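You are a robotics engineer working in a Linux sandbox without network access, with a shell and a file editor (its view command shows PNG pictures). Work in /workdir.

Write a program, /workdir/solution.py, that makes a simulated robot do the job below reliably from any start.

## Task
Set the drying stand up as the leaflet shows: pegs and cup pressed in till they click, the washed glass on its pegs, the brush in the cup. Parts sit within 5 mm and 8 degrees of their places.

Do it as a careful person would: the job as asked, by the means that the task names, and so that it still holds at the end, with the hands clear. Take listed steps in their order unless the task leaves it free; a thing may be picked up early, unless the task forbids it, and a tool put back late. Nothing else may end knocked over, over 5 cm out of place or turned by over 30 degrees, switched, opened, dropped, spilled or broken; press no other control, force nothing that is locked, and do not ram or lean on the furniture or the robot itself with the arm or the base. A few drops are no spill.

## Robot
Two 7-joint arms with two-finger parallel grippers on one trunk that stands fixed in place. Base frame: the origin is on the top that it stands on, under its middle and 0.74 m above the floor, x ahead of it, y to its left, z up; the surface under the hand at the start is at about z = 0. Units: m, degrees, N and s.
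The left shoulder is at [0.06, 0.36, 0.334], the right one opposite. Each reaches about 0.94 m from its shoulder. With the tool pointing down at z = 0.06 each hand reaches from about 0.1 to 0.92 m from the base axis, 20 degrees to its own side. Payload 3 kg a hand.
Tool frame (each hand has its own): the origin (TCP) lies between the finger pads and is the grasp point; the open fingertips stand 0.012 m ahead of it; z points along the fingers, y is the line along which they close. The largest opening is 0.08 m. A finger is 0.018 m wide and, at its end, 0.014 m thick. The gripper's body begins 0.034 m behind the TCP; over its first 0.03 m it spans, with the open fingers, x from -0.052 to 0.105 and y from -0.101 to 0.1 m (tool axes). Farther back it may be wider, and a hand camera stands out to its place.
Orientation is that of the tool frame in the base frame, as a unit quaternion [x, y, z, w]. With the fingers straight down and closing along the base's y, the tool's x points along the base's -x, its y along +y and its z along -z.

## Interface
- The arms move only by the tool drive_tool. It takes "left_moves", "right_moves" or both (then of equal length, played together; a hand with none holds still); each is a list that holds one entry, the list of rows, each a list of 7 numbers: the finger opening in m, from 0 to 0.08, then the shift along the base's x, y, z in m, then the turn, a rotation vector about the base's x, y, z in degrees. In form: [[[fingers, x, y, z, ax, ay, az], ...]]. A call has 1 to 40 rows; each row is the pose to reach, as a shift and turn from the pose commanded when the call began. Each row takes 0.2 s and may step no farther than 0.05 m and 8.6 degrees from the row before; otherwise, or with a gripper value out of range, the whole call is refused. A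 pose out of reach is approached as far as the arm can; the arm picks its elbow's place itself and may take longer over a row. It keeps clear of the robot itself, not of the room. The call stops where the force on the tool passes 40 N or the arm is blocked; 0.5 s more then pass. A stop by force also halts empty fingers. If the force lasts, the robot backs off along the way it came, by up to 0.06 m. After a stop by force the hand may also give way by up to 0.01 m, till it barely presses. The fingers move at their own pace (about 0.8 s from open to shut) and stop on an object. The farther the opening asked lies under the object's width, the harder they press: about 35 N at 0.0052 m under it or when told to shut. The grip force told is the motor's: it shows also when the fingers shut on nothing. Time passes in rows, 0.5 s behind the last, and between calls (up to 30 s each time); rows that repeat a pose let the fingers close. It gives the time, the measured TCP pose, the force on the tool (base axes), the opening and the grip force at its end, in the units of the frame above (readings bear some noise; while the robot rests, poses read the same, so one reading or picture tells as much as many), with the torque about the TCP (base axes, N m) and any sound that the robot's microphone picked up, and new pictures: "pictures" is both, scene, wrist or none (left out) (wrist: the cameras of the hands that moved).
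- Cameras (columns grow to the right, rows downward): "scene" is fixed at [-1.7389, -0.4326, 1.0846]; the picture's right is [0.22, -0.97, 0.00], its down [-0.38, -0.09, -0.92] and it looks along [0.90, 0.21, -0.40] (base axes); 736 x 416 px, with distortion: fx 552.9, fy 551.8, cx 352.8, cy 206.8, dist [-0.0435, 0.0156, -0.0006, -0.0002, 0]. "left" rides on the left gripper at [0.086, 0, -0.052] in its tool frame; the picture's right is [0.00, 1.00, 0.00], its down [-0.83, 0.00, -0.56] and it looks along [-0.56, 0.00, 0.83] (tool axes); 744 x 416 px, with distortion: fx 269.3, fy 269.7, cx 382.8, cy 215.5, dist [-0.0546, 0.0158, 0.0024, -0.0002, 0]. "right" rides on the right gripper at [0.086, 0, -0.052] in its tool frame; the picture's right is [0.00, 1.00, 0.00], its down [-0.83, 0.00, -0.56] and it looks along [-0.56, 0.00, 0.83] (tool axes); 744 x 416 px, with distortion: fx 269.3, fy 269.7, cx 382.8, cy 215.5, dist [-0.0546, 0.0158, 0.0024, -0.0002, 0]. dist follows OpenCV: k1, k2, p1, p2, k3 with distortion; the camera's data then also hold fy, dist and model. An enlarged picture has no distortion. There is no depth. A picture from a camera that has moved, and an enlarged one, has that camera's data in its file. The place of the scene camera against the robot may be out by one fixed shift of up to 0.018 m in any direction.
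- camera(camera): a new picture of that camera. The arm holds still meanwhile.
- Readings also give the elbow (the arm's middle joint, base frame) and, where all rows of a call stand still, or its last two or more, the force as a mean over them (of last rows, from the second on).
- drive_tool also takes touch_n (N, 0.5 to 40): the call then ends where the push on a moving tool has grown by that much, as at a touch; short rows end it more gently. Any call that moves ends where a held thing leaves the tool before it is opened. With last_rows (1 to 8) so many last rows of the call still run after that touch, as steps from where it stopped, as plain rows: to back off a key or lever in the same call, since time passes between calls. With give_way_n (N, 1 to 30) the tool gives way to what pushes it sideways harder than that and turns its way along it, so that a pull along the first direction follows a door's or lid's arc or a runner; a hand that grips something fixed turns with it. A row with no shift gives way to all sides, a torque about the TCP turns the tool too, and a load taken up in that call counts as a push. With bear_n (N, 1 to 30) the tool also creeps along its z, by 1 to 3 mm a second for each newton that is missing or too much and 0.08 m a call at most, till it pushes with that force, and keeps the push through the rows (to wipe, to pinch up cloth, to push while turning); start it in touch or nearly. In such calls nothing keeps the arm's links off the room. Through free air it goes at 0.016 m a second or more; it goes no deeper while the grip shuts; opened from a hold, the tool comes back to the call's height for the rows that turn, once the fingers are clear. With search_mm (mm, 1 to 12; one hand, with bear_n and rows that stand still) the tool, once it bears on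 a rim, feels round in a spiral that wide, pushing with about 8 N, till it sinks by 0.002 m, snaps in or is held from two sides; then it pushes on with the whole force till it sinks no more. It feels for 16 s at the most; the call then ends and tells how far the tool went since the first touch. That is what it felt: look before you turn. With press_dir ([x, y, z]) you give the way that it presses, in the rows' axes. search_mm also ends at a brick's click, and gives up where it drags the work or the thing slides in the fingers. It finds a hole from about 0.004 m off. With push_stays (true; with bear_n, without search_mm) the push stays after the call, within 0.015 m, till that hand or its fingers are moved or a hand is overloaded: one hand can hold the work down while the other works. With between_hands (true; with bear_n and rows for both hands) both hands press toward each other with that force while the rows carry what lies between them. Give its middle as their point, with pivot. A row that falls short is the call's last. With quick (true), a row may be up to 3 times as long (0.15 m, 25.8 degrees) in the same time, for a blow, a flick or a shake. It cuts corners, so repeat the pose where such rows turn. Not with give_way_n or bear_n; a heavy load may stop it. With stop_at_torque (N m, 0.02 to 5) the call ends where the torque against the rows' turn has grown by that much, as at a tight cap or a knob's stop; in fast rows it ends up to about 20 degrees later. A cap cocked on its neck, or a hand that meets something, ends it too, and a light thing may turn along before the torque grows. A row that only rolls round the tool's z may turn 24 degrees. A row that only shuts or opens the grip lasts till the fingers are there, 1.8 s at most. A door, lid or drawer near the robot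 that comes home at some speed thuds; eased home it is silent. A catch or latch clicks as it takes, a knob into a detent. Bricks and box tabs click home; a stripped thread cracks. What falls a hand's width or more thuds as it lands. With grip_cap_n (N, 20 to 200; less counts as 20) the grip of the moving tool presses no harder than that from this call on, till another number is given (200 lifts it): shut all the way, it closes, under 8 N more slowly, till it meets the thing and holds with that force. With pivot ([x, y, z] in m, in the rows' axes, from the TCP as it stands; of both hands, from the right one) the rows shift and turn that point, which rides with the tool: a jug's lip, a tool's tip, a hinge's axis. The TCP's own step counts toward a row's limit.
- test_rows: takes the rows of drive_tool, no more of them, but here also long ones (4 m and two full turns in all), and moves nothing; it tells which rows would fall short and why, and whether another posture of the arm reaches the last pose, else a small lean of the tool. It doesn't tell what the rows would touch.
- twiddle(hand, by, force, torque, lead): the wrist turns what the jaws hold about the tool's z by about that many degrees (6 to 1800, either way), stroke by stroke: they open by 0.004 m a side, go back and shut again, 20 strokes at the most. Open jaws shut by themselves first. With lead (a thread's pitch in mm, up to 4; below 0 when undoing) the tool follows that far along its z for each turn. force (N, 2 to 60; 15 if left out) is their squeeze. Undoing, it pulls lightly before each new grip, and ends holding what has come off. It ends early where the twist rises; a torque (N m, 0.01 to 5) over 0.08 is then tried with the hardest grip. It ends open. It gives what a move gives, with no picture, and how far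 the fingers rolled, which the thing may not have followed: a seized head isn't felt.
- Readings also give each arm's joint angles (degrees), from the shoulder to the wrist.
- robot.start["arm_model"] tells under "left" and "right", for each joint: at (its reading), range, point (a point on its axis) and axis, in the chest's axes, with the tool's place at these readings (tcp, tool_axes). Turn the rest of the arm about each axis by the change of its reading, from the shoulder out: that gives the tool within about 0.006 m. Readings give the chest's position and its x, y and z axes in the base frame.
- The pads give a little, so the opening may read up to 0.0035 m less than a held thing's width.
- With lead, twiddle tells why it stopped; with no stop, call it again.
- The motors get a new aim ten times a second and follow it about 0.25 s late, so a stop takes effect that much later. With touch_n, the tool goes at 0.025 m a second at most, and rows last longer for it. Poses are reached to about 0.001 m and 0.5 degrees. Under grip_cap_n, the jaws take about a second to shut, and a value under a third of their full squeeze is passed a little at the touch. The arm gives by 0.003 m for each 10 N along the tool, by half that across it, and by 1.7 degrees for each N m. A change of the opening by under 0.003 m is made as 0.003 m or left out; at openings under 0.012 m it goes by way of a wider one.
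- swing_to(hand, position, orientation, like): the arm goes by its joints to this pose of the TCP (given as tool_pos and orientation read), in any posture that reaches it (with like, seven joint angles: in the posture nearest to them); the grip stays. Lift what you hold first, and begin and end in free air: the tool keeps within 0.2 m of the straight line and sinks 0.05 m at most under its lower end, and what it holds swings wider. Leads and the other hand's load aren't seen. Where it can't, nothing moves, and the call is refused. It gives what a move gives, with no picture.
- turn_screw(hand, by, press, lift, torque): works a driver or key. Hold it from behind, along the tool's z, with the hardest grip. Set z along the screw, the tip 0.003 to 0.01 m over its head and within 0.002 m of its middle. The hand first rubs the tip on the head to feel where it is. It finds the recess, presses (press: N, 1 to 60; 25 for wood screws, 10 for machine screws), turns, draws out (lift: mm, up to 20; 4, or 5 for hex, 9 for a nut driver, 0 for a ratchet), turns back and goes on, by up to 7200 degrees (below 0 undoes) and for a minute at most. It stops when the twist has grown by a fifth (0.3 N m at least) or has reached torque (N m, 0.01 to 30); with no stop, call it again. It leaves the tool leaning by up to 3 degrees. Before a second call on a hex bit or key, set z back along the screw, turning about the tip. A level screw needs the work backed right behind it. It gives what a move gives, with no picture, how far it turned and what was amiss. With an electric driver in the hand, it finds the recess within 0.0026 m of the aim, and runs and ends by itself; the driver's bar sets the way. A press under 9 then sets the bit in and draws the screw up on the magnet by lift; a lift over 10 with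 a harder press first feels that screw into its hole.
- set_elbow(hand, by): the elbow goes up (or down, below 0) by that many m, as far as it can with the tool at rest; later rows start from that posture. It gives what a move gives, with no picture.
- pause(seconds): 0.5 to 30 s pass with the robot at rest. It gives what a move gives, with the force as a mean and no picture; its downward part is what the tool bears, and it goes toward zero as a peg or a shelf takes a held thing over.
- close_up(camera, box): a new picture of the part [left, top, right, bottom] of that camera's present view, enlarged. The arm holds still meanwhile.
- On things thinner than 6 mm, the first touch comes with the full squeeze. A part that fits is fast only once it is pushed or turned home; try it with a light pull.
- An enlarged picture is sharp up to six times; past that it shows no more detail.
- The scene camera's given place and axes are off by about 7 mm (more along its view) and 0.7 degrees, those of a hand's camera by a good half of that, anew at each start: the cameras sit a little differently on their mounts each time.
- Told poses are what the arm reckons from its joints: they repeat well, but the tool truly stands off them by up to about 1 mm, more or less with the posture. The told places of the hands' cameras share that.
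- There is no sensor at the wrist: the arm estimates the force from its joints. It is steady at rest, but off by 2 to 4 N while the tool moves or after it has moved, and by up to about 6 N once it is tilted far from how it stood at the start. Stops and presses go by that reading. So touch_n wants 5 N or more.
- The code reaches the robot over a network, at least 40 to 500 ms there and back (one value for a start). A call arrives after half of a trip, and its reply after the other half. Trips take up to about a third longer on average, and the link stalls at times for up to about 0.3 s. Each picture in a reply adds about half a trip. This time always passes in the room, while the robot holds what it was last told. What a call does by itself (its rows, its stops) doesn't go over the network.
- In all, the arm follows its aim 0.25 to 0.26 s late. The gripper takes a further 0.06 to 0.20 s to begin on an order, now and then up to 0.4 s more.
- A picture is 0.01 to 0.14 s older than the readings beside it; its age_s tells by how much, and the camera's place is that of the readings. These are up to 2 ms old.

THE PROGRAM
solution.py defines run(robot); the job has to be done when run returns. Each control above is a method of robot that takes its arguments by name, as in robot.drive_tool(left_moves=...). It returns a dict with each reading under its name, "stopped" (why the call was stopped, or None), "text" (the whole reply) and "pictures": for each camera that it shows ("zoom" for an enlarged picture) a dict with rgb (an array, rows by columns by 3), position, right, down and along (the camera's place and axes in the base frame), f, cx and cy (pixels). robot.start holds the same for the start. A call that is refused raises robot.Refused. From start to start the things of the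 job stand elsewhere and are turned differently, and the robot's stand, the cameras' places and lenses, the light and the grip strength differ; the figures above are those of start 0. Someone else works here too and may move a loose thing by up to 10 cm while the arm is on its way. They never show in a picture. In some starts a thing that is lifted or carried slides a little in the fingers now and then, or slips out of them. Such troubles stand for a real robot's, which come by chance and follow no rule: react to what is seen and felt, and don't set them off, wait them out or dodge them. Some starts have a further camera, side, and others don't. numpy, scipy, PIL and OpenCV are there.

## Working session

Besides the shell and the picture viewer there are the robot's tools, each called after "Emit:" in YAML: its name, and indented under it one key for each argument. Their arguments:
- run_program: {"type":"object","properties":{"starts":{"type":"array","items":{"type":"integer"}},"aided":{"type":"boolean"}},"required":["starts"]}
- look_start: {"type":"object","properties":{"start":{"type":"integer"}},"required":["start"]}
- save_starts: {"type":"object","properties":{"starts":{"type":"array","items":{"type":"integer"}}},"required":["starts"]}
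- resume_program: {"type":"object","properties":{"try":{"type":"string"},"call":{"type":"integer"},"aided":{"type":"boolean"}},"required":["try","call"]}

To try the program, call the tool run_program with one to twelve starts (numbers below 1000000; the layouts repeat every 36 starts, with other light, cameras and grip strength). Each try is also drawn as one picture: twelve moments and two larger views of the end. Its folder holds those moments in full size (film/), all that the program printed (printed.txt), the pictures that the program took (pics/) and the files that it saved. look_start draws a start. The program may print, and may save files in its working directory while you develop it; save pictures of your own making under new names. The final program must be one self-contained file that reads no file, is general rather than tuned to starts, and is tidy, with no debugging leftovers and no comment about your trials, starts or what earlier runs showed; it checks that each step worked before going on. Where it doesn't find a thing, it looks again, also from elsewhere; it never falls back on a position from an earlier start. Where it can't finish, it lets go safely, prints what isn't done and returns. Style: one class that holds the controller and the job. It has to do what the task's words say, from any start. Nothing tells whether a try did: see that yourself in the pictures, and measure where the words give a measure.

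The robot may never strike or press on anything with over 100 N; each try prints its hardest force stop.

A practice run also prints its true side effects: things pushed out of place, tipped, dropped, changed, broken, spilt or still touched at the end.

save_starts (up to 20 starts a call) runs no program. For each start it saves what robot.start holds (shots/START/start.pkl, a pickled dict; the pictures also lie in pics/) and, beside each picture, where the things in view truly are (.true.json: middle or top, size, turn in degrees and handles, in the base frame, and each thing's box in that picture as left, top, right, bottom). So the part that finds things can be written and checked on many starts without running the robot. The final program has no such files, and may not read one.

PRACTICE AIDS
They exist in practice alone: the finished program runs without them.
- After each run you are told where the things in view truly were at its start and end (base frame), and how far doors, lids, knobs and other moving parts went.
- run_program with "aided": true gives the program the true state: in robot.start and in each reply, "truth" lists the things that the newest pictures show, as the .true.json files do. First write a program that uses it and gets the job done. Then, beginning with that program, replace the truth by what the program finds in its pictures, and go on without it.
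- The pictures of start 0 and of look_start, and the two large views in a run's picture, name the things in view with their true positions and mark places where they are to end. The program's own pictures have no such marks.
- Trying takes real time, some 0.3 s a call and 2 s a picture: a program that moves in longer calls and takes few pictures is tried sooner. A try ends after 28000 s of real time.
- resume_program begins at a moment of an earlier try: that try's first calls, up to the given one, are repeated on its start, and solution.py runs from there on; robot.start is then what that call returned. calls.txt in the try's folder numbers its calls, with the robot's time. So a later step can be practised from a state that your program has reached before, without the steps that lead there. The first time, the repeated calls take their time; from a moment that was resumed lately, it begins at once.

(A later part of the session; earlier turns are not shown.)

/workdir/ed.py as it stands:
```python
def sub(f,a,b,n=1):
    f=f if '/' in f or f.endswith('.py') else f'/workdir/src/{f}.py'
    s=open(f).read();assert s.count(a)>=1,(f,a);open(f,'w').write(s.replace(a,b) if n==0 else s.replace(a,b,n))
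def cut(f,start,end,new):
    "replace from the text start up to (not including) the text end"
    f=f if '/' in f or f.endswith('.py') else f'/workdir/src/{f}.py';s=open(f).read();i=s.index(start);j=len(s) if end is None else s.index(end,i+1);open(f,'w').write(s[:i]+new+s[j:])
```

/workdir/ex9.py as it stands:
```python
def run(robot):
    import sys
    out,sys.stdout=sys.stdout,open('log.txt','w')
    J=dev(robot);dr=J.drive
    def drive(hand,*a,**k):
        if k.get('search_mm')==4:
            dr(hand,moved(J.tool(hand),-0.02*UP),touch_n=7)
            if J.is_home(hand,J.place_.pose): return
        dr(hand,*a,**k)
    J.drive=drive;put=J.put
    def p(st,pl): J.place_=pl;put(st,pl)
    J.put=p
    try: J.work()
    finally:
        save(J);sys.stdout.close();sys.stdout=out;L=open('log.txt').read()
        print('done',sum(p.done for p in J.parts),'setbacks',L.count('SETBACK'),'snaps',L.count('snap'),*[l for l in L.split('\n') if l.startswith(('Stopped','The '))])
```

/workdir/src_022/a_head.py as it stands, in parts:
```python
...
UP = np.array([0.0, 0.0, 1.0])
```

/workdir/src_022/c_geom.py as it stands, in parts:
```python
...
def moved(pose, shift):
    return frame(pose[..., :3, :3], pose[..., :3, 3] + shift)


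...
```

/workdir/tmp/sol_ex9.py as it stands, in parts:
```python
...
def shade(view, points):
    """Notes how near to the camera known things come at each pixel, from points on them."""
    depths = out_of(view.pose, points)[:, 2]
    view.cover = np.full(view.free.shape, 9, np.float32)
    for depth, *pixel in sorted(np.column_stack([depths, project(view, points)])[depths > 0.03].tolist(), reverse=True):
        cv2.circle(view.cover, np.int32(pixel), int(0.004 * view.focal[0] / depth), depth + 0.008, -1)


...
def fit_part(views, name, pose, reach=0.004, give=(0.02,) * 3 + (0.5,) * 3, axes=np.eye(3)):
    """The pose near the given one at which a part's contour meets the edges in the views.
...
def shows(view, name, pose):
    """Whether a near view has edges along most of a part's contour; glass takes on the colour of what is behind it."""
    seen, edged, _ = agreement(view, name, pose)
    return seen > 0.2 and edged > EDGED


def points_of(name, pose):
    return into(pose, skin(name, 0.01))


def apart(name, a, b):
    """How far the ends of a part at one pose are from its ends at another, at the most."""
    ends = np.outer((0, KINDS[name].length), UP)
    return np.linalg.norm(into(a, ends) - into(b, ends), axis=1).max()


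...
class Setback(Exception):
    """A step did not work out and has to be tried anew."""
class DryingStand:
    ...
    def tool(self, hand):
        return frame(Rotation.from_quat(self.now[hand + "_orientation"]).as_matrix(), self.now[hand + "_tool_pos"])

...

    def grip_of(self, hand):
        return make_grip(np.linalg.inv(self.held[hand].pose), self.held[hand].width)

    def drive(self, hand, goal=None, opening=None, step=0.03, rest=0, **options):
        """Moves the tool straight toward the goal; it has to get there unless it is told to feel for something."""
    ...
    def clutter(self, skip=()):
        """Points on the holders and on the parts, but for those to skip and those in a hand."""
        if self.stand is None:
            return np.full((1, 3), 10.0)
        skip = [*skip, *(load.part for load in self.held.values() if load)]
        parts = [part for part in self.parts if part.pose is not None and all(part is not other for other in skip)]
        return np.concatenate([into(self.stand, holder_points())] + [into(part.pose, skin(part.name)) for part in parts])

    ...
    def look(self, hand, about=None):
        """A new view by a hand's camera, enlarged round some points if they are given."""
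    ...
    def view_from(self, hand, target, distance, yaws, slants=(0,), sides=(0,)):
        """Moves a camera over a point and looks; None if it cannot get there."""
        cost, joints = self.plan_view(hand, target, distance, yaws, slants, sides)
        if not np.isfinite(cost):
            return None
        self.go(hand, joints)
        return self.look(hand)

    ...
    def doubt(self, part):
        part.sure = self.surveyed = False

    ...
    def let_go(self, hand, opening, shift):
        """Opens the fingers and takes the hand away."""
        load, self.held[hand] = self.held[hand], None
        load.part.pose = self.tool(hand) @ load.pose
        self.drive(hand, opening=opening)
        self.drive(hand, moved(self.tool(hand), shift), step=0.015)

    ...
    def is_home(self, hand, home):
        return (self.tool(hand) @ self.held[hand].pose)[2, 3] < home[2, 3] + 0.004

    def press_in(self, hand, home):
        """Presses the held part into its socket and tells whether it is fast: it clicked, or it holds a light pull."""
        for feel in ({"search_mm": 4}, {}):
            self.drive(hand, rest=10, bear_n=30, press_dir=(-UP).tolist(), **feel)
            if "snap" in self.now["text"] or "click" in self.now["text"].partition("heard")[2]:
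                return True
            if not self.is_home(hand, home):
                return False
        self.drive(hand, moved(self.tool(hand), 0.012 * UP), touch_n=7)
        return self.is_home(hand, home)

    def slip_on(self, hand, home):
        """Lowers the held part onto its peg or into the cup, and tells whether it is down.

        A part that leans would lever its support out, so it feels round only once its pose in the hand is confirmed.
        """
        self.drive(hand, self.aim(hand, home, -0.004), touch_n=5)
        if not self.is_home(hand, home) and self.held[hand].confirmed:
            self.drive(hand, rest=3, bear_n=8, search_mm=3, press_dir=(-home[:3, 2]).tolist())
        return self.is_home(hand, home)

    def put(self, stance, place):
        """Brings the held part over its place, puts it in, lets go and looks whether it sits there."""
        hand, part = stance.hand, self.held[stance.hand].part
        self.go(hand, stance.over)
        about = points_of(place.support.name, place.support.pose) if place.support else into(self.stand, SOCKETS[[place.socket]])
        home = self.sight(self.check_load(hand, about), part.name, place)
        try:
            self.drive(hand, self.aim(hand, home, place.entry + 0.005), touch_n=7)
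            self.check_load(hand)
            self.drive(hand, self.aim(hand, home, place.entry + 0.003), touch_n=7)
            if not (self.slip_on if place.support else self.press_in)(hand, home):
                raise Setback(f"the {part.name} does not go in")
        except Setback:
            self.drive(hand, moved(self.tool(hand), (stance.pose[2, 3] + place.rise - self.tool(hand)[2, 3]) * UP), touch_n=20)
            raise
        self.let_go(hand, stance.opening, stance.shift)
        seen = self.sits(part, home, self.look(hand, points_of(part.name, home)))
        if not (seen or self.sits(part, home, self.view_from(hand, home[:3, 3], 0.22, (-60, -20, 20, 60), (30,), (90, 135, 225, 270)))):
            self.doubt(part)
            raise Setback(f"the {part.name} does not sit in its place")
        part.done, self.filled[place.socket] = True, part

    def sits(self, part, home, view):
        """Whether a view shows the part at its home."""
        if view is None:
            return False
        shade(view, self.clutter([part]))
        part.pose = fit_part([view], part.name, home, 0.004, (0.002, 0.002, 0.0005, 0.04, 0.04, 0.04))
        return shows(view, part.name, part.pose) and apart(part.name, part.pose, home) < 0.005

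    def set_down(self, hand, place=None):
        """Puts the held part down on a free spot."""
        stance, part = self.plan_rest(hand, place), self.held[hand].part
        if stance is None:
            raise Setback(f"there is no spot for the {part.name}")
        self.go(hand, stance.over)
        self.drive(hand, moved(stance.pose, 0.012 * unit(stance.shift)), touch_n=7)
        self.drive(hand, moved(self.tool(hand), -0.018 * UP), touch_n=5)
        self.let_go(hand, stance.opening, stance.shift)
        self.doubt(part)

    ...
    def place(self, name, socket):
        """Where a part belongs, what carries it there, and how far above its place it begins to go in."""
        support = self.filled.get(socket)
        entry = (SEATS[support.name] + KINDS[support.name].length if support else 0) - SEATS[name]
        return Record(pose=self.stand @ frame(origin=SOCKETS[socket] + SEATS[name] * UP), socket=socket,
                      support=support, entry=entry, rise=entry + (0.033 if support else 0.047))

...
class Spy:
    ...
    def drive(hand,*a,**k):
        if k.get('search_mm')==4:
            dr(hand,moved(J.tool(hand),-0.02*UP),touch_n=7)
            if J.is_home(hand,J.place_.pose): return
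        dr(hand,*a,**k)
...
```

```bash
cd /workdir && cat src/f_see.py; cat src/b_const.py
```

```text
    # ----- Seeing -----

    def look(self, hand, about=None):
        """A new view by a hand's camera, enlarged round some points if they are given."""
        if about is None:
            picture = self.robot.camera(camera=hand)["pictures"][hand]
        else:
            lens = self.lens[hand]
            lens.pose = self.tool(hand) @ lens.on_tool @ self.mount[hand]
            pixels, size = project(lens, (about[:, None] + 0.012 * unit(SPOKES)).reshape(-1, 3)), np.array(lens.rgb.shape[1::-1])
            half = size / 2 * np.clip((np.ptp(pixels, axis=0) / size).max(), 0.25, 1)
            middle = np.clip((pixels.min(0) + pixels.max(0)) / 2, half, size - half)
            box = np.r_[middle - half, middle + half].astype(int).tolist()
            picture = self.robot.close_up(camera=hand, box=box)["pictures"]["zoom"]
        view = make_view(picture, hand)
        view.bodies = {h: (link_frames(h, self.joints(h)), self.tool(h), self.width(h)) for h in HANDS}
        return self.develop(view)

    def develop(self, view):
        """Corrects a view's pose and colours, and marks what the robot itself hides in it."""
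        view.pose = view.told @ self.mount[view.hand]
        view.tone, view.cue = np.float32(view.rgb * self.white[view.hand] @ OPPONENTS.T), (None, None)
        view.free[:] = 1
        for _, tool, opening in view.bodies.values():
            for box in hand_boxes(opening)[len(HAND_BOXES):]:
                blot(view.free, view, into(tool, box_edge_points(box[None] + [[-0.001], [0.001]])))
        view.ground = view.free.copy()
        balls, radii = arm_balls(view.bodies[other_hand(view.hand)][0])
        for *middle, radius in np.vstack([np.column_stack([balls, radii]), MAST_BALLS[:8]]):
            blot(view.ground, view, middle + radius * unit(SPOKES))
        for hand in HANDS:
            blot(view.ground, view, ARM_FOOT[hand] + FOOT_HULL)
        if self.stand is not None:
            top = LEAFLET_FOOT + (LEAFLET_TOP - BOARD_TOP) * np.tan(np.radians(LEAFLET_LEAN))
            corners = [(x, y * LEAFLET_HALF, z) for x, z in ((LEAFLET_FOOT, BOARD_TOP), (top, LEAFLET_TOP)) for y in (-1.02, 1.02)]
            blot(view.ground, view, into(self.stand, np.linspace(corners[:2], corners[2:], 8).reshape(-1, 3)))
        return view

    def view_from(self, hand, target, distance, yaws, slants=(0,), sides=(0,)):
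        """Moves a camera over a point and looks; None if it cannot get there."""
        cost, joints = self.plan_view(hand, target, distance, yaws, slants, sides)
        if not np.isfinite(cost):
            return None
        self.go(hand, joints)
        return self.look(hand)

    def find_stand(self):
        """Looks for the base by the pattern of its six white rings."""
        for hand, x, y in (("left", 0.32, 0), ("right", 0.32, 0), ("left", 0.36, 0.15), ("right", 0.36, -0.15)):
            view = self.view_from(hand, np.array([x, y, BASE_TOP]), 0.42, (0, 20, -20))
            if view is not None:
                score, stand = match_sockets(view, np.array([x, y]), 0.3)
                if score > 0.6:
                    self.stand = stand
                    return view
        raise Setback("the base was not found")

    def calibrate(self, first):
        """Works out the base's place, the cameras' mounts and their colours from views of the rings."""
        views = [first]
        for hand in HANDS:
            for yaw, slant in ((-80, -20), (0, 0), (80, -20)):
                views.append(self.view_from(hand, self.stand[:3, 3] + BASE_TOP * UP, 0.24, (yaw,), (slant,), (yaw,)))
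        views, sightings = [view for view in views if view is not None], []
        for view in views:
            rings = [(socket, ring_middle(view, guess, 0.018)) for socket, guess in zip(SOCKETS, into(self.stand, SOCKETS))]
            rings = np.array([ring for ring in rings if ring[1] is not None])
            if len(rings) > 2:
                sightings.append((view, rings[:, 0], project(view, rings[:, 1])))
        if any(sum(view.hand == hand for view, _, _ in sightings) < 2 for hand in HANDS):
            raise Setback("the sockets are not in plain view")
        rough = self.stand

        def misses(values):
            self.stand = rough @ frame(turn(2, values[2]), np.r_[values[:2] / 1000, 0])
            for hand, mount in zip(HANDS, values[3:].reshape(2, 6)):
                self.mount[hand] = frame(Rotation.from_rotvec(mount[3:], degrees=True).as_matrix(), mount[:3] / 1000)
            terms = [values[3:] / np.tile((4, 4, 6, 0.4, 0.4, 0.4), 2)]
            for view, sockets, pixels in sightings:
                view.pose = view.told @ self.mount[view.hand]
                miss = (project(view, into(self.stand, sockets)) - pixels) / view.focal * view.pose[2, 3]
                terms += [(miss - miss.mean(0)).ravel() / 0.00008, miss.mean(0) / 0.0004]
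            return np.concatenate(terms)

        misses(least_squares(misses, np.zeros(15), method="lm").x)
        board = plan_grid(np.add(BOARD[0], 0.01), (LEAFLET_FOOT - 0.01, BOARD[1][1]), BOARD_TOP, 0.01).reshape(-1, 3)
        board = into(self.stand, board[box_distance(board, *BASE) > 0.02])
        for hand in HANDS:
            pixels = [(view, project(view, board)) for view in views if view.hand == hand]
            colour = np.median(np.concatenate([sample(view.rgb, at[in_picture(view, at)]) for view, at in pixels]), 0)
            self.white[hand] = BOARD_COLOUR * colour.mean() / colour
        return [self.develop(view) for view in views]

    def survey(self, views=()):
        """Looks for the parts whose place is in doubt, by turns round where they seem to be and all over the workplace."""
        views, rounds = list(views), (None, SURVEYS[0], None, SURVEYS[1], None)
        for count, targets in enumerate(rounds, 1):
            doubtful = [part for part in self.parts if not part.sure]
            seem = [out_of(self.stand, core_of(part.name, part.pose)[None])[0] for part in doubtful if part.pose is not None]
            targets = targets or [(x + dx, y + dy, 0.28) for x, y, _ in seem for dx, dy in ((0, -0.05), (-0.04, 0.03), (0.04, 0.03))]
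            if not (doubtful and targets):
                continue
            for x, y, distance in targets:
                target = into(self.stand, np.array([(x, y, 0)]))[0] + self.random.normal(0, 0.01, 3)
                hand = "left" if target[1] > 0 else "right"
                views.append(self.view_from(hand, target, distance, np.arange(-60, 61, 20), (0, 8, 16), np.arange(0, 360, 45)))
            views = list(filter(None, views))
            for view in views:
                shade(view, self.clutter(doubtful))
            for name in KINDS:
                self.locate(views, [part for part in doubtful if part.name == name], count == len(rounds))
            views = []
        self.surveyed = True

    def height_of(self, name, poses):
        """How far a part at these poses is above resting on the table, the board or the base."""
        points = out_of(self.stand, into(poses, skin(name, 0.005)))
        ground = np.max([(box_distance(points * (1, 1, 0), *box) < -0.003) * box[1][2] for box in (BOARD, BASE)], 0)
        return (points[..., 2] - ground).min(-1)

    def resting_poses(self, name, place, tilts, step):
        """Poses of a part that rests with its middle over a place, at these tilts and all turns."""
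        tilts, turns = np.array([(tilt, around) for tilt in tilts for around in range(0, 360, step if tilt % 180 else 360)]).T
        poses = frame(turn(2, turns) @ turn(1, tilts))
        poses = moved(poses, np.r_[place[:2], 0] - middle_of(name, poses))
        return moved(poses, -self.height_of(name, poses)[:, None] * UP)

    def settle(self, views, name, guess):
        """The likeness and pose of a part near a guessed pose: on the ground, and upright if it nearly is, if the views allow."""
        pose = fit_part(views, name, guess, 0.005)
        points = points_of(name, pose)
        sunk = min(self.room_distance(points).min(), ball_gap(points, 0 * points[:, 0], *FIXED))
        score = likeness(views, name, pose) * (sunk > -0.016 and self.height_of(name, pose) < 0.03)
        if score > 0.8 * LIKELY:
            middle, tilt = middle_of(name, pose), angle(pose[:3, 2], UP)
            ray = np.mean([unit(view.pose[:3, 3] - middle) for view in views], 0)
            upright = frame(origin=middle - KINDS[name].length / 2 * UP), 0.003, 0.65 if tilt < 18 else 0.85
            for rest, give, share in [(pose, 0.05, 0.65)] * int(tilt > 18) + [upright] * int(tilt < 40):
                rest = moved(rest, -self.height_of(name, rest) * ray / max(ray[2], 0.5))
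                rest = fit_part(views, name, rest, 0.004, (0.02, 0.02, 0.0004, give, give, give))
                if (resting := likeness(views, name, rest)) > share * score:
                    score, pose = max(score, resting), rest
        return Record(score=score, pose=pose)

    def spots(self, views, name):
        """The places where the views show a part's colour, likeliest first, each with its best view."""
        local = plan_grid((-0.42, -0.62), (0.33, 0.6), 0.022, 0.003)
        grid = into(self.stand, local)
        ground = grid[..., 0] > -0.03
        alike = {"cup": [(x, y, r + 0.005) for x, y, r, _ in HOLDERS],
                 "long peg": [(x, y, RING_RADIUS + 0.005) for x, y, _ in SOCKETS]}.get(name, [])
        alike += [(*out_of(self.stand, part.pose[None, :3, 3])[0, :2], 0.028) for part in self.parts if part.done]
        for x, y, radius in alike:
            ground &= np.hypot(local[..., 0] - x, local[..., 1] - y) > radius
        votes, seen = np.zeros(ground.shape), []
        for view in views:
            pixels = project(view, grid)
            seen.append(in_picture(view, pixels) & (sample(view.ground, pixels) > 0) & ground)
            cue = sample(colour_cue(view, KINDS[name].colour), pixels) * seen[-1]
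            if name == "cup":
                cue *= np.where(box_distance(local, *BASE) < 0.008, 0.1, 1)
            votes += np.sqrt(blur(cue, 3)) * seen[-1]
        votes = (votes / np.maximum(np.sum(seen, 0), 1)) ** 2
        while votes.max() > 0.03:
            at = np.unravel_index(votes.argmax(), votes.shape)
            about = grid[at] + 0.04 * unit(SPOKES)
            merit = [sees[at] * in_picture(view, project(view, about)).mean() ** 2 / np.linalg.norm(view.pose[:3, 3] - grid[at])
                     for view, sees in zip(views, seen)]
            yield grid[at], views[np.argmax(merit)]
            votes[np.linalg.norm(grid - grid[at], axis=-1) < 0.035] = 0

    def locate(self, views, parts, lenient):
        """Gives parts of one kind the poses at which the views show that kind best; those seen well and twice are sure."""
        if not parts:
            return
        name, found = parts[0].name, []
        known = [Record(score=1, pose=part.pose) for part in self.parts if part.sure and part.name == name]

        def weigh(guess):
            seeing = [view for view in views if in_picture(view, project(view, middle_of(name, guess)))]
            if seeing:
                found.append(self.settle(seeing, name, guess))
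                found.sort(key=lambda match: -match.score)
                found[:] = [match for i, match in enumerate(found) if all(
                    np.linalg.norm(core_of(name, match.pose) - core_of(name, other.pose)) > 0.02 for other in known + found[:i])]

        for part in parts:
            if part.pose is not None:
                weigh(part.pose)
        if name == "brush":
            weigh(self.stand @ frame(origin=(*BRUSH_HOLDER[:2], BOARD_TOP)))
        for place, view in islice(self.spots(views, name), 8 + 4 * len(parts)):
            sure = [core_of(name, match.pose) for match in known + found if match.score > CERTAIN]
            if len(sure) >= len(known) + len(parts):
                break
            if all(np.linalg.norm((core - place)[:2]) > KINDS[name].length / 3 for core in sure):
                for tilts, count in (((0,), 1), (KINDS[name].tilts, 4)):
                    poses = self.resting_poses(name, place, tilts, 12)
                    for pose in scan(view, name, poses, 0.012 + 0.45 * KINDS[name].length, count):
                        weigh(fit_part([view], name, pose, 0.005, (0.02, 0.02, 0.005, 0.3, 0.3, 0.3)))
        for part, match in zip(parts, found):
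            if match.score > LIKELY:
                sightings = sum(in_sight(view, points_of(name, match.pose)).mean() ** 2 for view in views)
                part.pose, part.sure = match.pose, lenient or (match.score > SURE and sightings > 1.5)

    def doubt(self, part):
        part.sure = self.surveyed = False

    def review(self, view, part):
        """The pose of a part as a view from near by shows it; if it or a neighbour is gone, that is a setback."""
        for other in self.parts:
            if other is not part and other.sure and not other.done and np.linalg.norm((other.pose - part.pose)[:2, 3]) < 0.24:
                shade(view, self.clutter([other]))
                pose = fit_part([view], other.name, other.pose, 0.005, (0.004,) * 3 + (0.1,) * 3)
                if agreement(view, other.name, pose)[0] > 0.7 and likeness([view], other.name, pose) < 0.15:
                    self.doubt(other)
        shade(view, self.clutter([part]))
        name, flipped = part.name, part.pose @ frame(turn(0, 180), 2 * KINDS[part.name].core * UP)
        fits = [fit_part([view], name, guess, 0.005) for guess in (part.pose, flipped)]
        best = fits[int(agreement(view, name, fits[1])[1] > agreement(view, name, fits[0])[1] + 0.1)]
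        tilt = 0.01 if angle(part.pose[:3, 2], UP) < 3 else 0.05
        pose = fit_part([view], name, part.pose, 0.004, (0.003, 0.003, 0.001, tilt, tilt, 0.1))
        if not shows(view, name, best):
            self.doubt(part)
        elif apart(name, best, pose) > 0.012:
            part.pose = best
            self.doubt(part)
        if not self.surveyed:
            raise Setback(f"things round the {name} are not where they seemed")
        return pose
# The workplace, in the stand's frame: origin on the table under the middle of the base.
BOARD_TOP, BASE_TOP = 0.011, 0.031
BOARD = ((-0.15, -0.36, -0.1), (0.37, 0.36, BOARD_TOP))
BASE = ((-0.07, -0.115, -0.1), (0.07, 0.115, BASE_TOP))
NEXT_TABLE = ((-0.3, 0.72, -0.1), (0.5, 2.0, 0.3))
LEAFLET_FOOT, LEAFLET_LEAN, LEAFLET_HALF, LEAFLET_TOP = 0.168, 35.0, 0.212, 0.278
BACK_WALL, SIDE_WALL = 0.39, -0.64
SOCKETS = np.array([(x, y, BASE_TOP) for x in (0.034, -0.034) for y in (0.075, 0.0, -0.075)])
HOLE_RADIUS, RING_RADIUS = 0.005, 0.0085
BRUSH_HOLDER = (-0.08, -0.19, 0.0135, 0.041)
HOLDERS = [BRUSH_HOLDER] + [(x, y, 0.012, 0.028) for x in (-0.08, 0.02, 0.115) for y in (0.19, 0.3)]


def kind(colour, steps, holds, takes, pinches, flat, propped):
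    """A kind of part, from sizes in mm.

    steps are the (top, radius) of its cylinders from the foot up.  holds and takes are the (height, width) of
    places to grip it across: for putting it in, and for picking it up.  pinches are the (height, width, distance
    from the axis) of places to grip it lengthwise.  It rests at the angles flat from upright on a flat top,
    and at the angles propped on an edge or in a holder.
    """
    tops, radii = np.array([(0, 0)] + steps + [(0, 0)]).T
    outline, chamfer = [], 1.0 if colour in ("white", "yellow", "black") else 0.7
    for i in range(1, len(steps) + 1):
        for z, neighbour, way in ((tops[i - 1], radii[i - 1], 1), (tops[i], radii[i + 1], -1)):
            cut = [(z, radii[i] - chamfer), (z + way * chamfer, radii[i])]
            outline += cut[::way] if neighbour < radii[i] - chamfer else [(z, radii[i])]
    core = np.average((tops[:-2] + tops[1:-1]) / 2, weights=np.diff(tops[:-1]) * radii[1:-1] ** 2)
    return Record(colour=colour, outline=np.array(outline) / 1000, length=tops.max() / 1000, core=core / 1000,
                  sections=np.array([(-radii[1:-1], tops[:-2]), (radii[1:-1], tops[1:-1])]).swapaxes(1, 2) / 1000,
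                  holds=np.array(holds) / 1000, takes=np.array(takes) / 1000, pinches=np.array(pinches) / 1000,
                  flat=flat, tilts=flat + propped)


KINDS = {
    "long peg": kind("white", [(13, 5), (23, 19), (94, 3.5)], [(72, 7), (55, 7)], [(18, 38), (36, 7), (55, 7)],
                     [(18, 10, 16)], (102,), (0, 43, 90, 112)),
    "short peg": kind("yellow", [(13, 5), (23, 19), (58.3, 3.5)], [(42, 7), (48, 7)], [(18, 38), (36, 7), (48, 7)],
                      [(18, 10, 16)], (90,), (0, 43, 70, 113)),
    "cup": kind("black", [(13, 5), (59, 13.5)], [(47, 27), (52, 27)], [(23, 27), (36, 27), (50, 27)],
                [(29.5, 59, 0)], (90,), (0, 65, 108, 180)),
    "brush": kind("red", [(75, 6.9), (93.5, 1.1), (127, 6.8)], [(107, 14), (64, 14)], [(45, 14), (20, 14)],
                  [], (90,), (0, 80, 100)),
    "green glass": kind("green", [(24.4, 12.1), (92, 7.8)], [(70, 16), (82, 16)], [(38, 16), (13, 25), (62, 16)],
                        [], (0, 94), (25, 80)),
    "blue glass": kind("blue", [(8, 15.6), (66, 10.7), (86, 8.7)], [(78, 18), (57, 22)], [(36, 22), (22, 22), (54, 22)],
                       [], (0, 94), (25, 80)),
    "orange glass": kind("orange", [(18, 14.8), (27.5, 11.5), (48, 7.1)], [(40, 14.5)], [(10, 30), (42, 14.5)],
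                         [(24, 48, 0)], (0, 90), (25, 70, 105)),
    "purple glass": kind("purple", [(26, 12.3), (50, 7.3)], [(40, 15)], [(14, 25), (42, 15)],
                         [(25, 50, 0)], (0, 90), (25, 70, 102)),
    "pink glass": kind("pink", [(11, 17.1), (24.3, 11), (45, 7)], [(37, 14.5)], [(7, 35), (39, 14.5)],
                       [(22.5, 45, 0)], (0, 106), (25, 70, 90)),
}

# Colours, once the board has its own: hue, spread of hue, and the strengths at which they begin, are sure and end.
BOARD_COLOUR = np.array([0.88, 1.0, 1.17])
OPPONENTS = np.array([(1 / 3, 1 / 3, 1 / 3), (0.866, -0.866, 0), (0.5, 0.5, -1)])
PAINTS = {"yellow": (10, 10, 0.3, 0.55, 2), "red": (60, 10, 0.6, 0.8, 2)}
TINTS = {"orange": (28, 11, 0.15, 0.32, 1.2), "pink": (76, 22, 0.08, 0.18, 0.6), "purple": (146, 22, 0.08, 0.2, 2),
         "blue": (191, 14, 0.14, 0.3, 2), "green": (303, 38, 0.07, 0.18, 2)}

# How like a part a match has to be to count, to be acted on and to end the search.
LIKELY, SURE, CERTAIN = 0.3, 0.45, 0.6

# How much of a contour lies on edges where a part shows, and where it shows plainly.
EDGED, PLAIN = 0.55, 0.8

# The moves allowed for one step, the setbacks after which a held part is put down, and the cost of doing so.
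ROUNDS, TRIES, DETOUR = 40, 5, 9.0

# Rounds of views over the workplace: the points looked at on either side of the base, and from how far.
SURVEYS = [[(x, side * y, distance) for side in (-1, 1) for x, y in points] for points, distance in (
    (((0.15, 0.28), (0.02, 0.33), (-0.15, 0.2)), 0.36),
    (((0.09, 0.08), (0.14, 0.34), (-0.02, 0.46), (-0.08, 0.27), (-0.2, 0.17), (-0.15, 0.04)), 0.28))]

# The leaflet's steps in their order: the part and its socket; then the height of each kind's foot once it is home.
STEPS = (("long peg", 0), ("long peg", 2), ("cup", 1), ("short peg", 3), ("short peg", 4), ("short peg", 5),
         ("green glass", 0), ("blue glass", 2), ("brush", 1), ("orange glass", 3), ("purple glass", 4), ("pink glass", 5))
SEATS = dict.fromkeys(KINDS, 0.010) | {"long peg": -0.013, "short peg": -0.013, "cup": -0.013, "brush": 0.004}

# The arm: modified Denavit-Hartenberg links (a, d, alpha), and how readings map to their angles.
LINKS = ((0, 0.333, 0), (0, 0, -90), (0, 0.316, 90), (0.0825, 0, 90), (-0.0825, 0.384, -90),
         (0, 0, 90), (0.088, 0, 90))
TOOL_LENGTH, TOOL_TURN = 0.207, 135.0
ARM_FOOT = {"left": np.array([0.06, 0.36, 0.001]), "right": np.array([0.06, -0.36, 0.001])}
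JOINT_SIGN = {"left": np.array([-1, 1, -1, -1, -1, -1, -1]), "right": np.array([1, 1, 1, -1, 1, -1, 1])}
JOINT_ZERO = np.array([0, 0, 0, 0, 0, 180, 45])
JOINT_LOW = np.array([-164, -99, -164, 6, -164, -33, -209])
JOINT_HIGH = np.array([164, 99, 164, 174, 164, 179, 119])
JOINT_EASY = np.array([0, 0, 0, 125, 0, 60, -45])
JOINT_WEIGHT = np.array([0.6, 0.6, 0.8, 0.5, 0.5, 0.5, 0.08])
JOINT_SWEEP = np.array([1, 1, 1, 1, 0.6, 0.6, 0.3])

# Joint readings of a parked arm, and of one that has its load side on before the parked arm's camera.
PARKED = np.array([0, -25, 0, 118, 0, 87, 0])
SHOWING = np.array([28, 33, 22, 92, 76, 70, -21])

# Balls that cover the links (link, x, y, z, radius), and those of the fixed bodies.
ARM_BALLS = np.array([
    (0, 0, 0, -0.17, 0.06), (0, 0, 0, -0.12, 0.06), (0, 0, -0.03, -0.06, 0.06), (0, 0, -0.03, 0, 0.06),
    (0, 0, -0.075, 0, 0.06), (1, 0, 0, 0.03, 0.06), (1, 0, 0, 0.075, 0.06), (1, 0, -0.06, 0.03, 0.06),
    (1, 0, -0.12, 0, 0.06), (1, 0, -0.17, 0, 0.06), (2, 0, 0, -0.1, 0.06), (2, 0, 0, -0.06, 0.055),
    (2, 0.08, 0.06, 0, 0.055), (2, 0.08, 0.02, 0, 0.055), (3, 0, 0, 0.02, 0.055), (3, 0, 0, 0.06, 0.055),
    (3, -0.08, 0.06, 0, 0.055), (3, -0.08, 0.095, 0, 0.06), (4, 0, 0, -0.22, 0.06), (4, 0, 0.05, -0.18, 0.05),
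    (4, 0, 0.08, -0.14, 0.035), (4, 0, 0.09, -0.08, 0.035), (4, 0, 0.075, 0, 0.055), (4, 0, 0.04, 0, 0.055),
    (5, 0, 0, 0.005, 0.052), (5, 0.088, 0.035, 0, 0.052), (5, 0.088, -0.01, 0, 0.052), (6, 0, 0, 0.07, 0.05)])
FOREARM = 18
HAND_BALLS = np.array([(0, y, -0.07, 0.04) for y in (-0.075, -0.025, 0.025, 0.075)] + [
    (0.093, 0, -0.065, 0.025), (-0.04, 0, -0.062, 0.025), (0, -0.045, -0.01, 0.025),
    (0, 0.045, -0.01, 0.025), (0, 0, -0.01, 0.025), (0, -0.065, -0.13, 0.03), (0, 0.065, -0.13, 0.03)])
FOOT_BALLS = np.array([(0, 0, 0.03, 0.098), (0, 0, 0.125, 0.088), (-0.075, 0, 0.045, 0.075),
                       (-0.02, 0.06, 0, 0.04), (-0.02, -0.06, 0, 0.04), (-0.1, 0.06, 0, 0.04), (-0.1, -0.06, 0, 0.04)])
MAST_BALLS = np.array([(0, 0, 0.02, 0.058), (0, 0, 0.065, 0.055), (0.05, 0, 0.1, 0.035), (-0.08, 0, 0.1, 0.04),
                       (-0.13, 0, 0.9, 0.08)] + [(0.011 - 0.21 * z, 0, z, 0.04) for z in np.arange(0.12, 0.85, 0.05)])
FIXED_BALLS = np.concatenate([MAST_BALLS] + [FOOT_BALLS + np.r_[foot, 0] for foot in ARM_FOOT.values()])
FIXED = FIXED_BALLS[:, :3], FIXED_BALLS[:, 3]
FOOT_HULL = np.array([(x, side * y, z) for side in (1, -1) for x, y, z in (
    (0.075, 0.025, 0), (0.058, 0.06, 0), (0.03, 0.1, 0), (0.03, 0.1, 0.02), (-0.16, 0.1, 0), (-0.16, 0.1, 0.02),
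    (0.06, 0.025, 0.14), (0.025, 0.06, 0.14), (-0.1, 0.05, 0.14))])
SPOKES = np.array([(x, y, z) for x in (-1, 0, 1) for y in (-1, 0, 1) for z in (-1, 0, 1) if x or y or z], float)

# Boxes (low corner, high corner) that cover the hand in the tool frame, and the left finger's.
HAND_BOXES = np.array([
    ((-0.02, -0.101, -0.11), (0.02, 0.101, -0.034)), ((-0.052, -0.018, -0.082), (-0.02, 0.018, -0.044)),
    ((0.076, -0.022, -0.083), (0.108, 0.022, -0.048)), ((0.02, -0.008, -0.098), (0.08, 0.008, -0.068)),
    ((-0.032, -0.032, -0.11), (0.032, 0.032, -0.09)), ((-0.044, -0.044, -0.16), (0.044, 0.044, -0.106)),
    ((-0.022, -0.1, -0.15), (0.022, 0.1, -0.11))])
FINGER_BOXES = np.array([((-0.009, 0, -0.006), (0.009, 0.014, 0.012)),
                         ((-0.0105, 0.002, -0.034), (0.0105, 0.026, -0.006))])
PAD_MIDDLE = 0.003
OPEN, SPARE, EMPTY = 0.08, 0.016, 0.002
CAMERA_AT = np.array([0.086, 0.0, -0.052])
CAMERA_LEAN = 34.3
```

```bash
cd /workdir && cp -r src src_024 && grep -n "cup" runs/023_start16/log.txt | head -5 | cut -c1-200; awk '/===== cup/,/===== short peg 3/' runs/023_start16/log.txt | tail -12 | cut -c1-260; cat mv.py | head -30
```

```text
27:[86] step ===== cup 1 cpu 55 real 446
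[91] close_on left e0.80 err [0.5 0.6 0.4] tilt 90.4/90
[95] hand_over 
[97]   check_load left e0.94 err [-0.   0.1  0.3] tilt 75.0/75 foot [23.3  0.3  6.3] axis [-57.3  -0.    0.1]
[100] close_on right e0.82 err [-0.1 -0.2 -0.3] tilt 75.0/75
[105] put right cost 0.2
[110]   check_load right e0.94 err [-0.9  0.5 -0.3] tilt 0.3/0 foot [-0.1  0.1 55.9] axis [ -0.1  -0.1 -57.3]
[110]   sight [-0.4  0.5  0. ] axis [0. 0.]
[112]   check_load right e0.88 err [-0.6  0.2 -0.4] tilt 0.2/0 foot [-0.  -0.2 56.2] axis [ -0.1  -0.1 -57.3]
   [114] drive right [30, 4] [386.7  -0.3  74.5] F [2.6, 2.0, 9.9] w 0.026 44.2 the right tool went since the first touch: [-0.0023, -0.003, -0.0009]
   [115] drive right [7] [386.1  -0.9  75.4] F [1.8, 0.0, 1.4] w 0.0262 43.9 
[118]   sits True e0.79 apart 1.9 err [-1.3  1.6 -1.3] tilt 0.6/0
[118] step ===== short peg 3 cpu 65 real 614
import pickle,sys,glob,numpy as np
for f in sorted(sum([glob.glob(f'runs/{p}*/data.pkl') for p in sys.argv[1:]],[])):
    D=pickle.load(open(f,'rb'));P={};out=[]
    for v in D['views']:
        for t in v.truth or []:
            if not any(k in t['name'] for k in('glass','peg','cup','brush')):
                p=P.setdefault(t['name'],t['centre'])
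                if np.linalg.norm(np.subtract(p,t['centre']))>0.0015: out.append((v.call,t['name'],np.subtract(t['centre'],p).round(3)));P[t['name']]=t['centre']
    print(f.split('/')[1],out,list(P) if len(P)!=3 else '')
```

```bash
cd /workdir && cat > tmp/e1.py <<'E'
from ed import *
cut('g_job','    def press_in(','    def slip_on(','''    def press_in(self, hand, home):
        """Presses the held part into its socket and tells whether it is fast: it clicked, or it holds a light pull.

        Feeling round ends without the full push where the part has gone in freely; straight pushes follow then.
        """
        self.drive(hand, rest=10, bear_n=30, search_mm=4, press_dir=(-UP).tolist())
        clicked = has_click(self.now["text"])
        for _ in range(3):
            if not clicked and self.is_home(hand, home):
                self.drive(hand, self.aim(hand, home, 0), rest=10, bear_n=30, press_dir=(-UP).tolist())
                clicked = has_click(self.now["text"])
                self.drive(hand, moved(self.tool(hand), 0.025 * UP), touch_n=5)
        return clicked or self.is_home(hand, home)

''')
sub('g_job','''        self.let_go(hand, stance.opening, stance.shift)
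        seen = self.sits(part, home, self.look(hand, points_of(part.name, home)))
        if not (seen or self.sits(part, home, self.view_from(hand, home[:3, 3], 0.22, (-60, -20, 20, 60), (30,), (90, 135, 225, 270)))):
            self.doubt(part)
            raise Setback(f"the {part.name} does not sit in its place")
        part.done, self.filled[place.socket] = True, part
''','''        if not place.support:
            self.tick_off(part, place)
        self.let_go(hand, stance.opening, stance.shift)
        seen = part.done | self.sits(part, home, self.look(hand, points_of(part.name, home)))
        if not (seen or self.sits(part, home, self.view_from(hand, home[:3, 3], 0.22, (-60, -20, 20, 60), (30,), (90, 135, 225, 270)))):
            self.doubt(part)
            raise Setback(f"the {part.name} does not sit in its place")
        self.tick_off(part, place)

    def tick_off(self, part, place):
        """Counts a part as done, so that it is never taken again: one that has clicked would lift the base."""
        part.done, self.filled[place.socket] = True, part
''')
cut('g_job','    def sits(','    def set_down(','''    def sits(self, part, home, view):
        """Whether a view shows the part at its home."""
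        if view is None:
            return False
        shade(view, self.clutter([part]))
        pose = fit_part([view], part.name, home, 0.004, (0.002, 0.002, 0.0005, 0.04, 0.04, 0.04))
        seen = shows(view, part.name, pose) and apart(part.name, pose, home) < 0.005
        part.pose = pose if seen else home
        return seen

''')
E
python tmp/e1.py 2>&1 || PYTHONPATH=. python tmp/e1.py; cat src/a_head.py; cat src/c_geom.py | head -90; grep -h "heard" runs/02*/log.txt | grep -o "heard:[^|]*" | sort | uniq -c
```

```text
"""Sets up the drying stand: pegs and cup clicked in, glass on the pegs, brush in the cup.

Every part is a solid of revolution.  The hand cameras find it by fitting its outline, a
planner picks a grip that serves both for taking it and for putting it in upright, and each
arm move is checked first against a model of the arms, the room and the other parts.
Lengths are in metres, angles in degrees.
"""
from functools import lru_cache
from itertools import islice
from types import SimpleNamespace as Record

import cv2
import numpy as np
from scipy.ndimage import gaussian_filter1d
from scipy.optimize import least_squares
from scipy.spatial import cKDTree
from scipy.spatial.transform import Rotation

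HANDS = ("left", "right")
UP = np.array([0.0, 0.0, 1.0])

def unit(v):
    return v / np.maximum(np.linalg.norm(v, axis=-1, keepdims=True), 1e-12)


def angle(a, b):
    return np.degrees(np.arccos(np.clip(np.sum(unit(a) * unit(b), -1), -1, 1)))


def turn(axis, degrees):
    """Rotation matrices about coordinate axis 0, 1 or 2."""
    c, s = np.cos(np.radians(degrees)), np.sin(np.radians(degrees))
    i, j = (axis + 1) % 3, (axis + 2) % 3
    m = np.zeros(np.shape(c) + (3, 3))
    m[..., axis, axis] = 1
    m[..., i, i], m[..., i, j], m[..., j, i], m[..., j, j] = c, -s, s, c
    return m


def frame(axes=np.eye(3), origin=(0, 0, 0)):
    pose = np.zeros(np.broadcast_shapes(np.shape(axes)[:-2], np.shape(origin)[:-1]) + (4, 4))
    pose[..., :3, :3], pose[..., :3, 3], pose[..., 3, 3] = axes, origin, 1
    return pose


def moved(pose, shift):
    return frame(pose[..., :3, :3], pose[..., :3, 3] + shift)


def into(pose, points):
    """Points given in a frame, expressed in that frame's parent."""
    return points @ np.swapaxes(pose[..., :3, :3], -1, -2) + pose[..., None, :3, 3]


def out_of(pose, points):
    return (points - pose[..., None, :3, 3]) @ pose[..., :3, :3]


def axis_frame(foot, axis):
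    """A frame with z along the axis and y level."""
    axis = unit(np.asarray(axis, float))
    y = unit(np.cross(UP, axis)) if abs(axis[2]) < 0.9 else unit(np.cross(axis, (1.0, 0, 0)))
    return frame(np.column_stack([np.cross(y, axis), y, axis]), foot)


def pose_gap(a, b):
    """The shift and the rotation vector that take pose a to pose b."""
    return b[:3, 3] - a[:3, 3], Rotation.from_matrix(b[:3, :3] @ a[:3, :3].T).as_rotvec(degrees=True)


def box_distance(points, low, high):
    d = np.maximum(np.subtract(low, points), points - high)
    return np.linalg.norm(np.maximum(d, 0), axis=-1) + np.minimum(d.max(-1), 0)


def ball_gap(a, a_radii, b, b_radii):
    """The least gap between two sets of balls, for each leading index."""
    square = (a * a).sum(-1)[..., None] + (b * b).sum(-1)[..., None, :] - 2 * a @ np.swapaxes(b, -1, -2)
    return (np.sqrt(np.maximum(square, 0)) - a_radii[:, None] - b_radii).min((-1, -2))


def surface_points(outline, spacing):
    """Points spread over a solid of revolution about z."""
    outline, points = np.vstack([(outline[0][0], 0), outline, (outline[-1][0], 0)]), []
    for a, b in zip(outline[:-1], outline[1:]):
        for z, r in np.linspace(a, b, max(1, round(np.linalg.norm(b - a) / spacing)), endpoint=False):
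            t = np.linspace(0, 2 * np.pi, max(4, round(2 * np.pi * r / spacing)), endpoint=False)
            points.append(np.column_stack([r * np.cos(t), r * np.sin(t), np.full_like(t, z)]))
    return np.concatenate(points)


@lru_cache
def skin(name, spacing=0.007):
    return surface_points(KINDS[name].outline, spacing)


def part_distance(name, points):
    """How far points, given in a part's frame, are from that part; 0 inside it."""
    section = np.stack([np.hypot(points[..., 0], points[..., 1]), points[..., 2]], -1)
    return np.maximum(box_distance(section[..., None, :], *KINDS[name].sections).min(-1), 0)


@lru_cache
def holder_points():
    return np.concatenate([surface_points([(BOARD_TOP, r), (top, r)], 0.007) + (x, y, 0) for x, y, r, top in HOLDERS])


def hand_boxes(opening):
    left = FINGER_BOXES + (0, opening / 2, 0)
    return np.concatenate([HAND_BOXES, left, np.sort(left * (1, -1, 1), axis=1)])

      4 heard: pop
      4 heard: snap
    157 heard: snap 
      1 heard: thud 
```

```bash
cd /workdir && cat > tmp/e2.py <<'E'
from ed import *
s=open('src/g_job.py').read().replace('has_click(self.now["text"])','self.heard_click()');open('src/g_job.py','w').write(s)
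sub('e_class','''    def grip_of(self, hand):''','''    def heard_click(self):
        return any(sound in self.now["text"].partition("heard:")[2] for sound in ("snap", "click"))

    def grip_of(self, hand):''')
E
PYTHONPATH=. python tmp/e2.py; diff src_024/g_job.py src/g_job.py | head -90; ls tmp/ed.py ed.py 2>&1; cat src/[a-h]_*.py dev.py ex9.py > solution.py; python -c "import ast;ast.parse(open('solution.py').read())"
```

```text
114,122c114,125
<         """Presses the held part into its socket and tells whether it is fast: it clicked, or it holds a light pull."""
<         for feel in ({"search_mm": 4}, {}):
<             self.drive(hand, rest=10, bear_n=30, press_dir=(-UP).tolist(), **feel)
<             if "snap" in self.now["text"] or "click" in self.now["text"].partition("heard")[2]:
<                 return True
<             if not self.is_home(hand, home):
<                 return False
<         self.drive(hand, moved(self.tool(hand), 0.012 * UP), touch_n=7)
<         return self.is_home(hand, home)
---
>         """Presses the held part into its socket and tells whether it is fast: it clicked, or it holds a light pull.
> 
>         Feeling round ends without the full push where the part has gone in freely; straight pushes follow then.
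>         """
>         self.drive(hand, rest=10, bear_n=30, search_mm=4, press_dir=(-UP).tolist())
>         clicked = self.heard_click()
>         for _ in range(3):
>             if not clicked and self.is_home(hand, home):
>                 self.drive(hand, self.aim(hand, home, 0), rest=10, bear_n=30, press_dir=(-UP).tolist())
>                 clicked = self.heard_click()
>                 self.drive(hand, moved(self.tool(hand), 0.025 * UP), touch_n=5)
>         return clicked or self.is_home(hand, home)
148a152,153
>         if not place.support:
>             self.tick_off(part, place)
150c155
<         seen = self.sits(part, home, self.look(hand, points_of(part.name, home)))
---
>         seen = part.done | self.sits(part, home, self.look(hand, points_of(part.name, home)))
153a159,162
>         self.tick_off(part, place)
> 
>     def tick_off(self, part, place):
>         """Counts a part as done, so that it is never taken again: one that has clicked would lift the base."""
161,162c170,173
<         part.pose = fit_part([view], part.name, home, 0.004, (0.002, 0.002, 0.0005, 0.04, 0.04, 0.04))
<         return shows(view, part.name, part.pose) and apart(part.name, part.pose, home) < 0.005
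---
>         pose = fit_part([view], part.name, home, 0.004, (0.002, 0.002, 0.0005, 0.04, 0.04, 0.04))
>         seen = shows(view, part.name, pose) and apart(part.name, pose, home) < 0.005
>         part.pose = pose if seen else home
>         return seen
ls: cannot access 'tmp/ed.py': No such file or directory
ed.py
```

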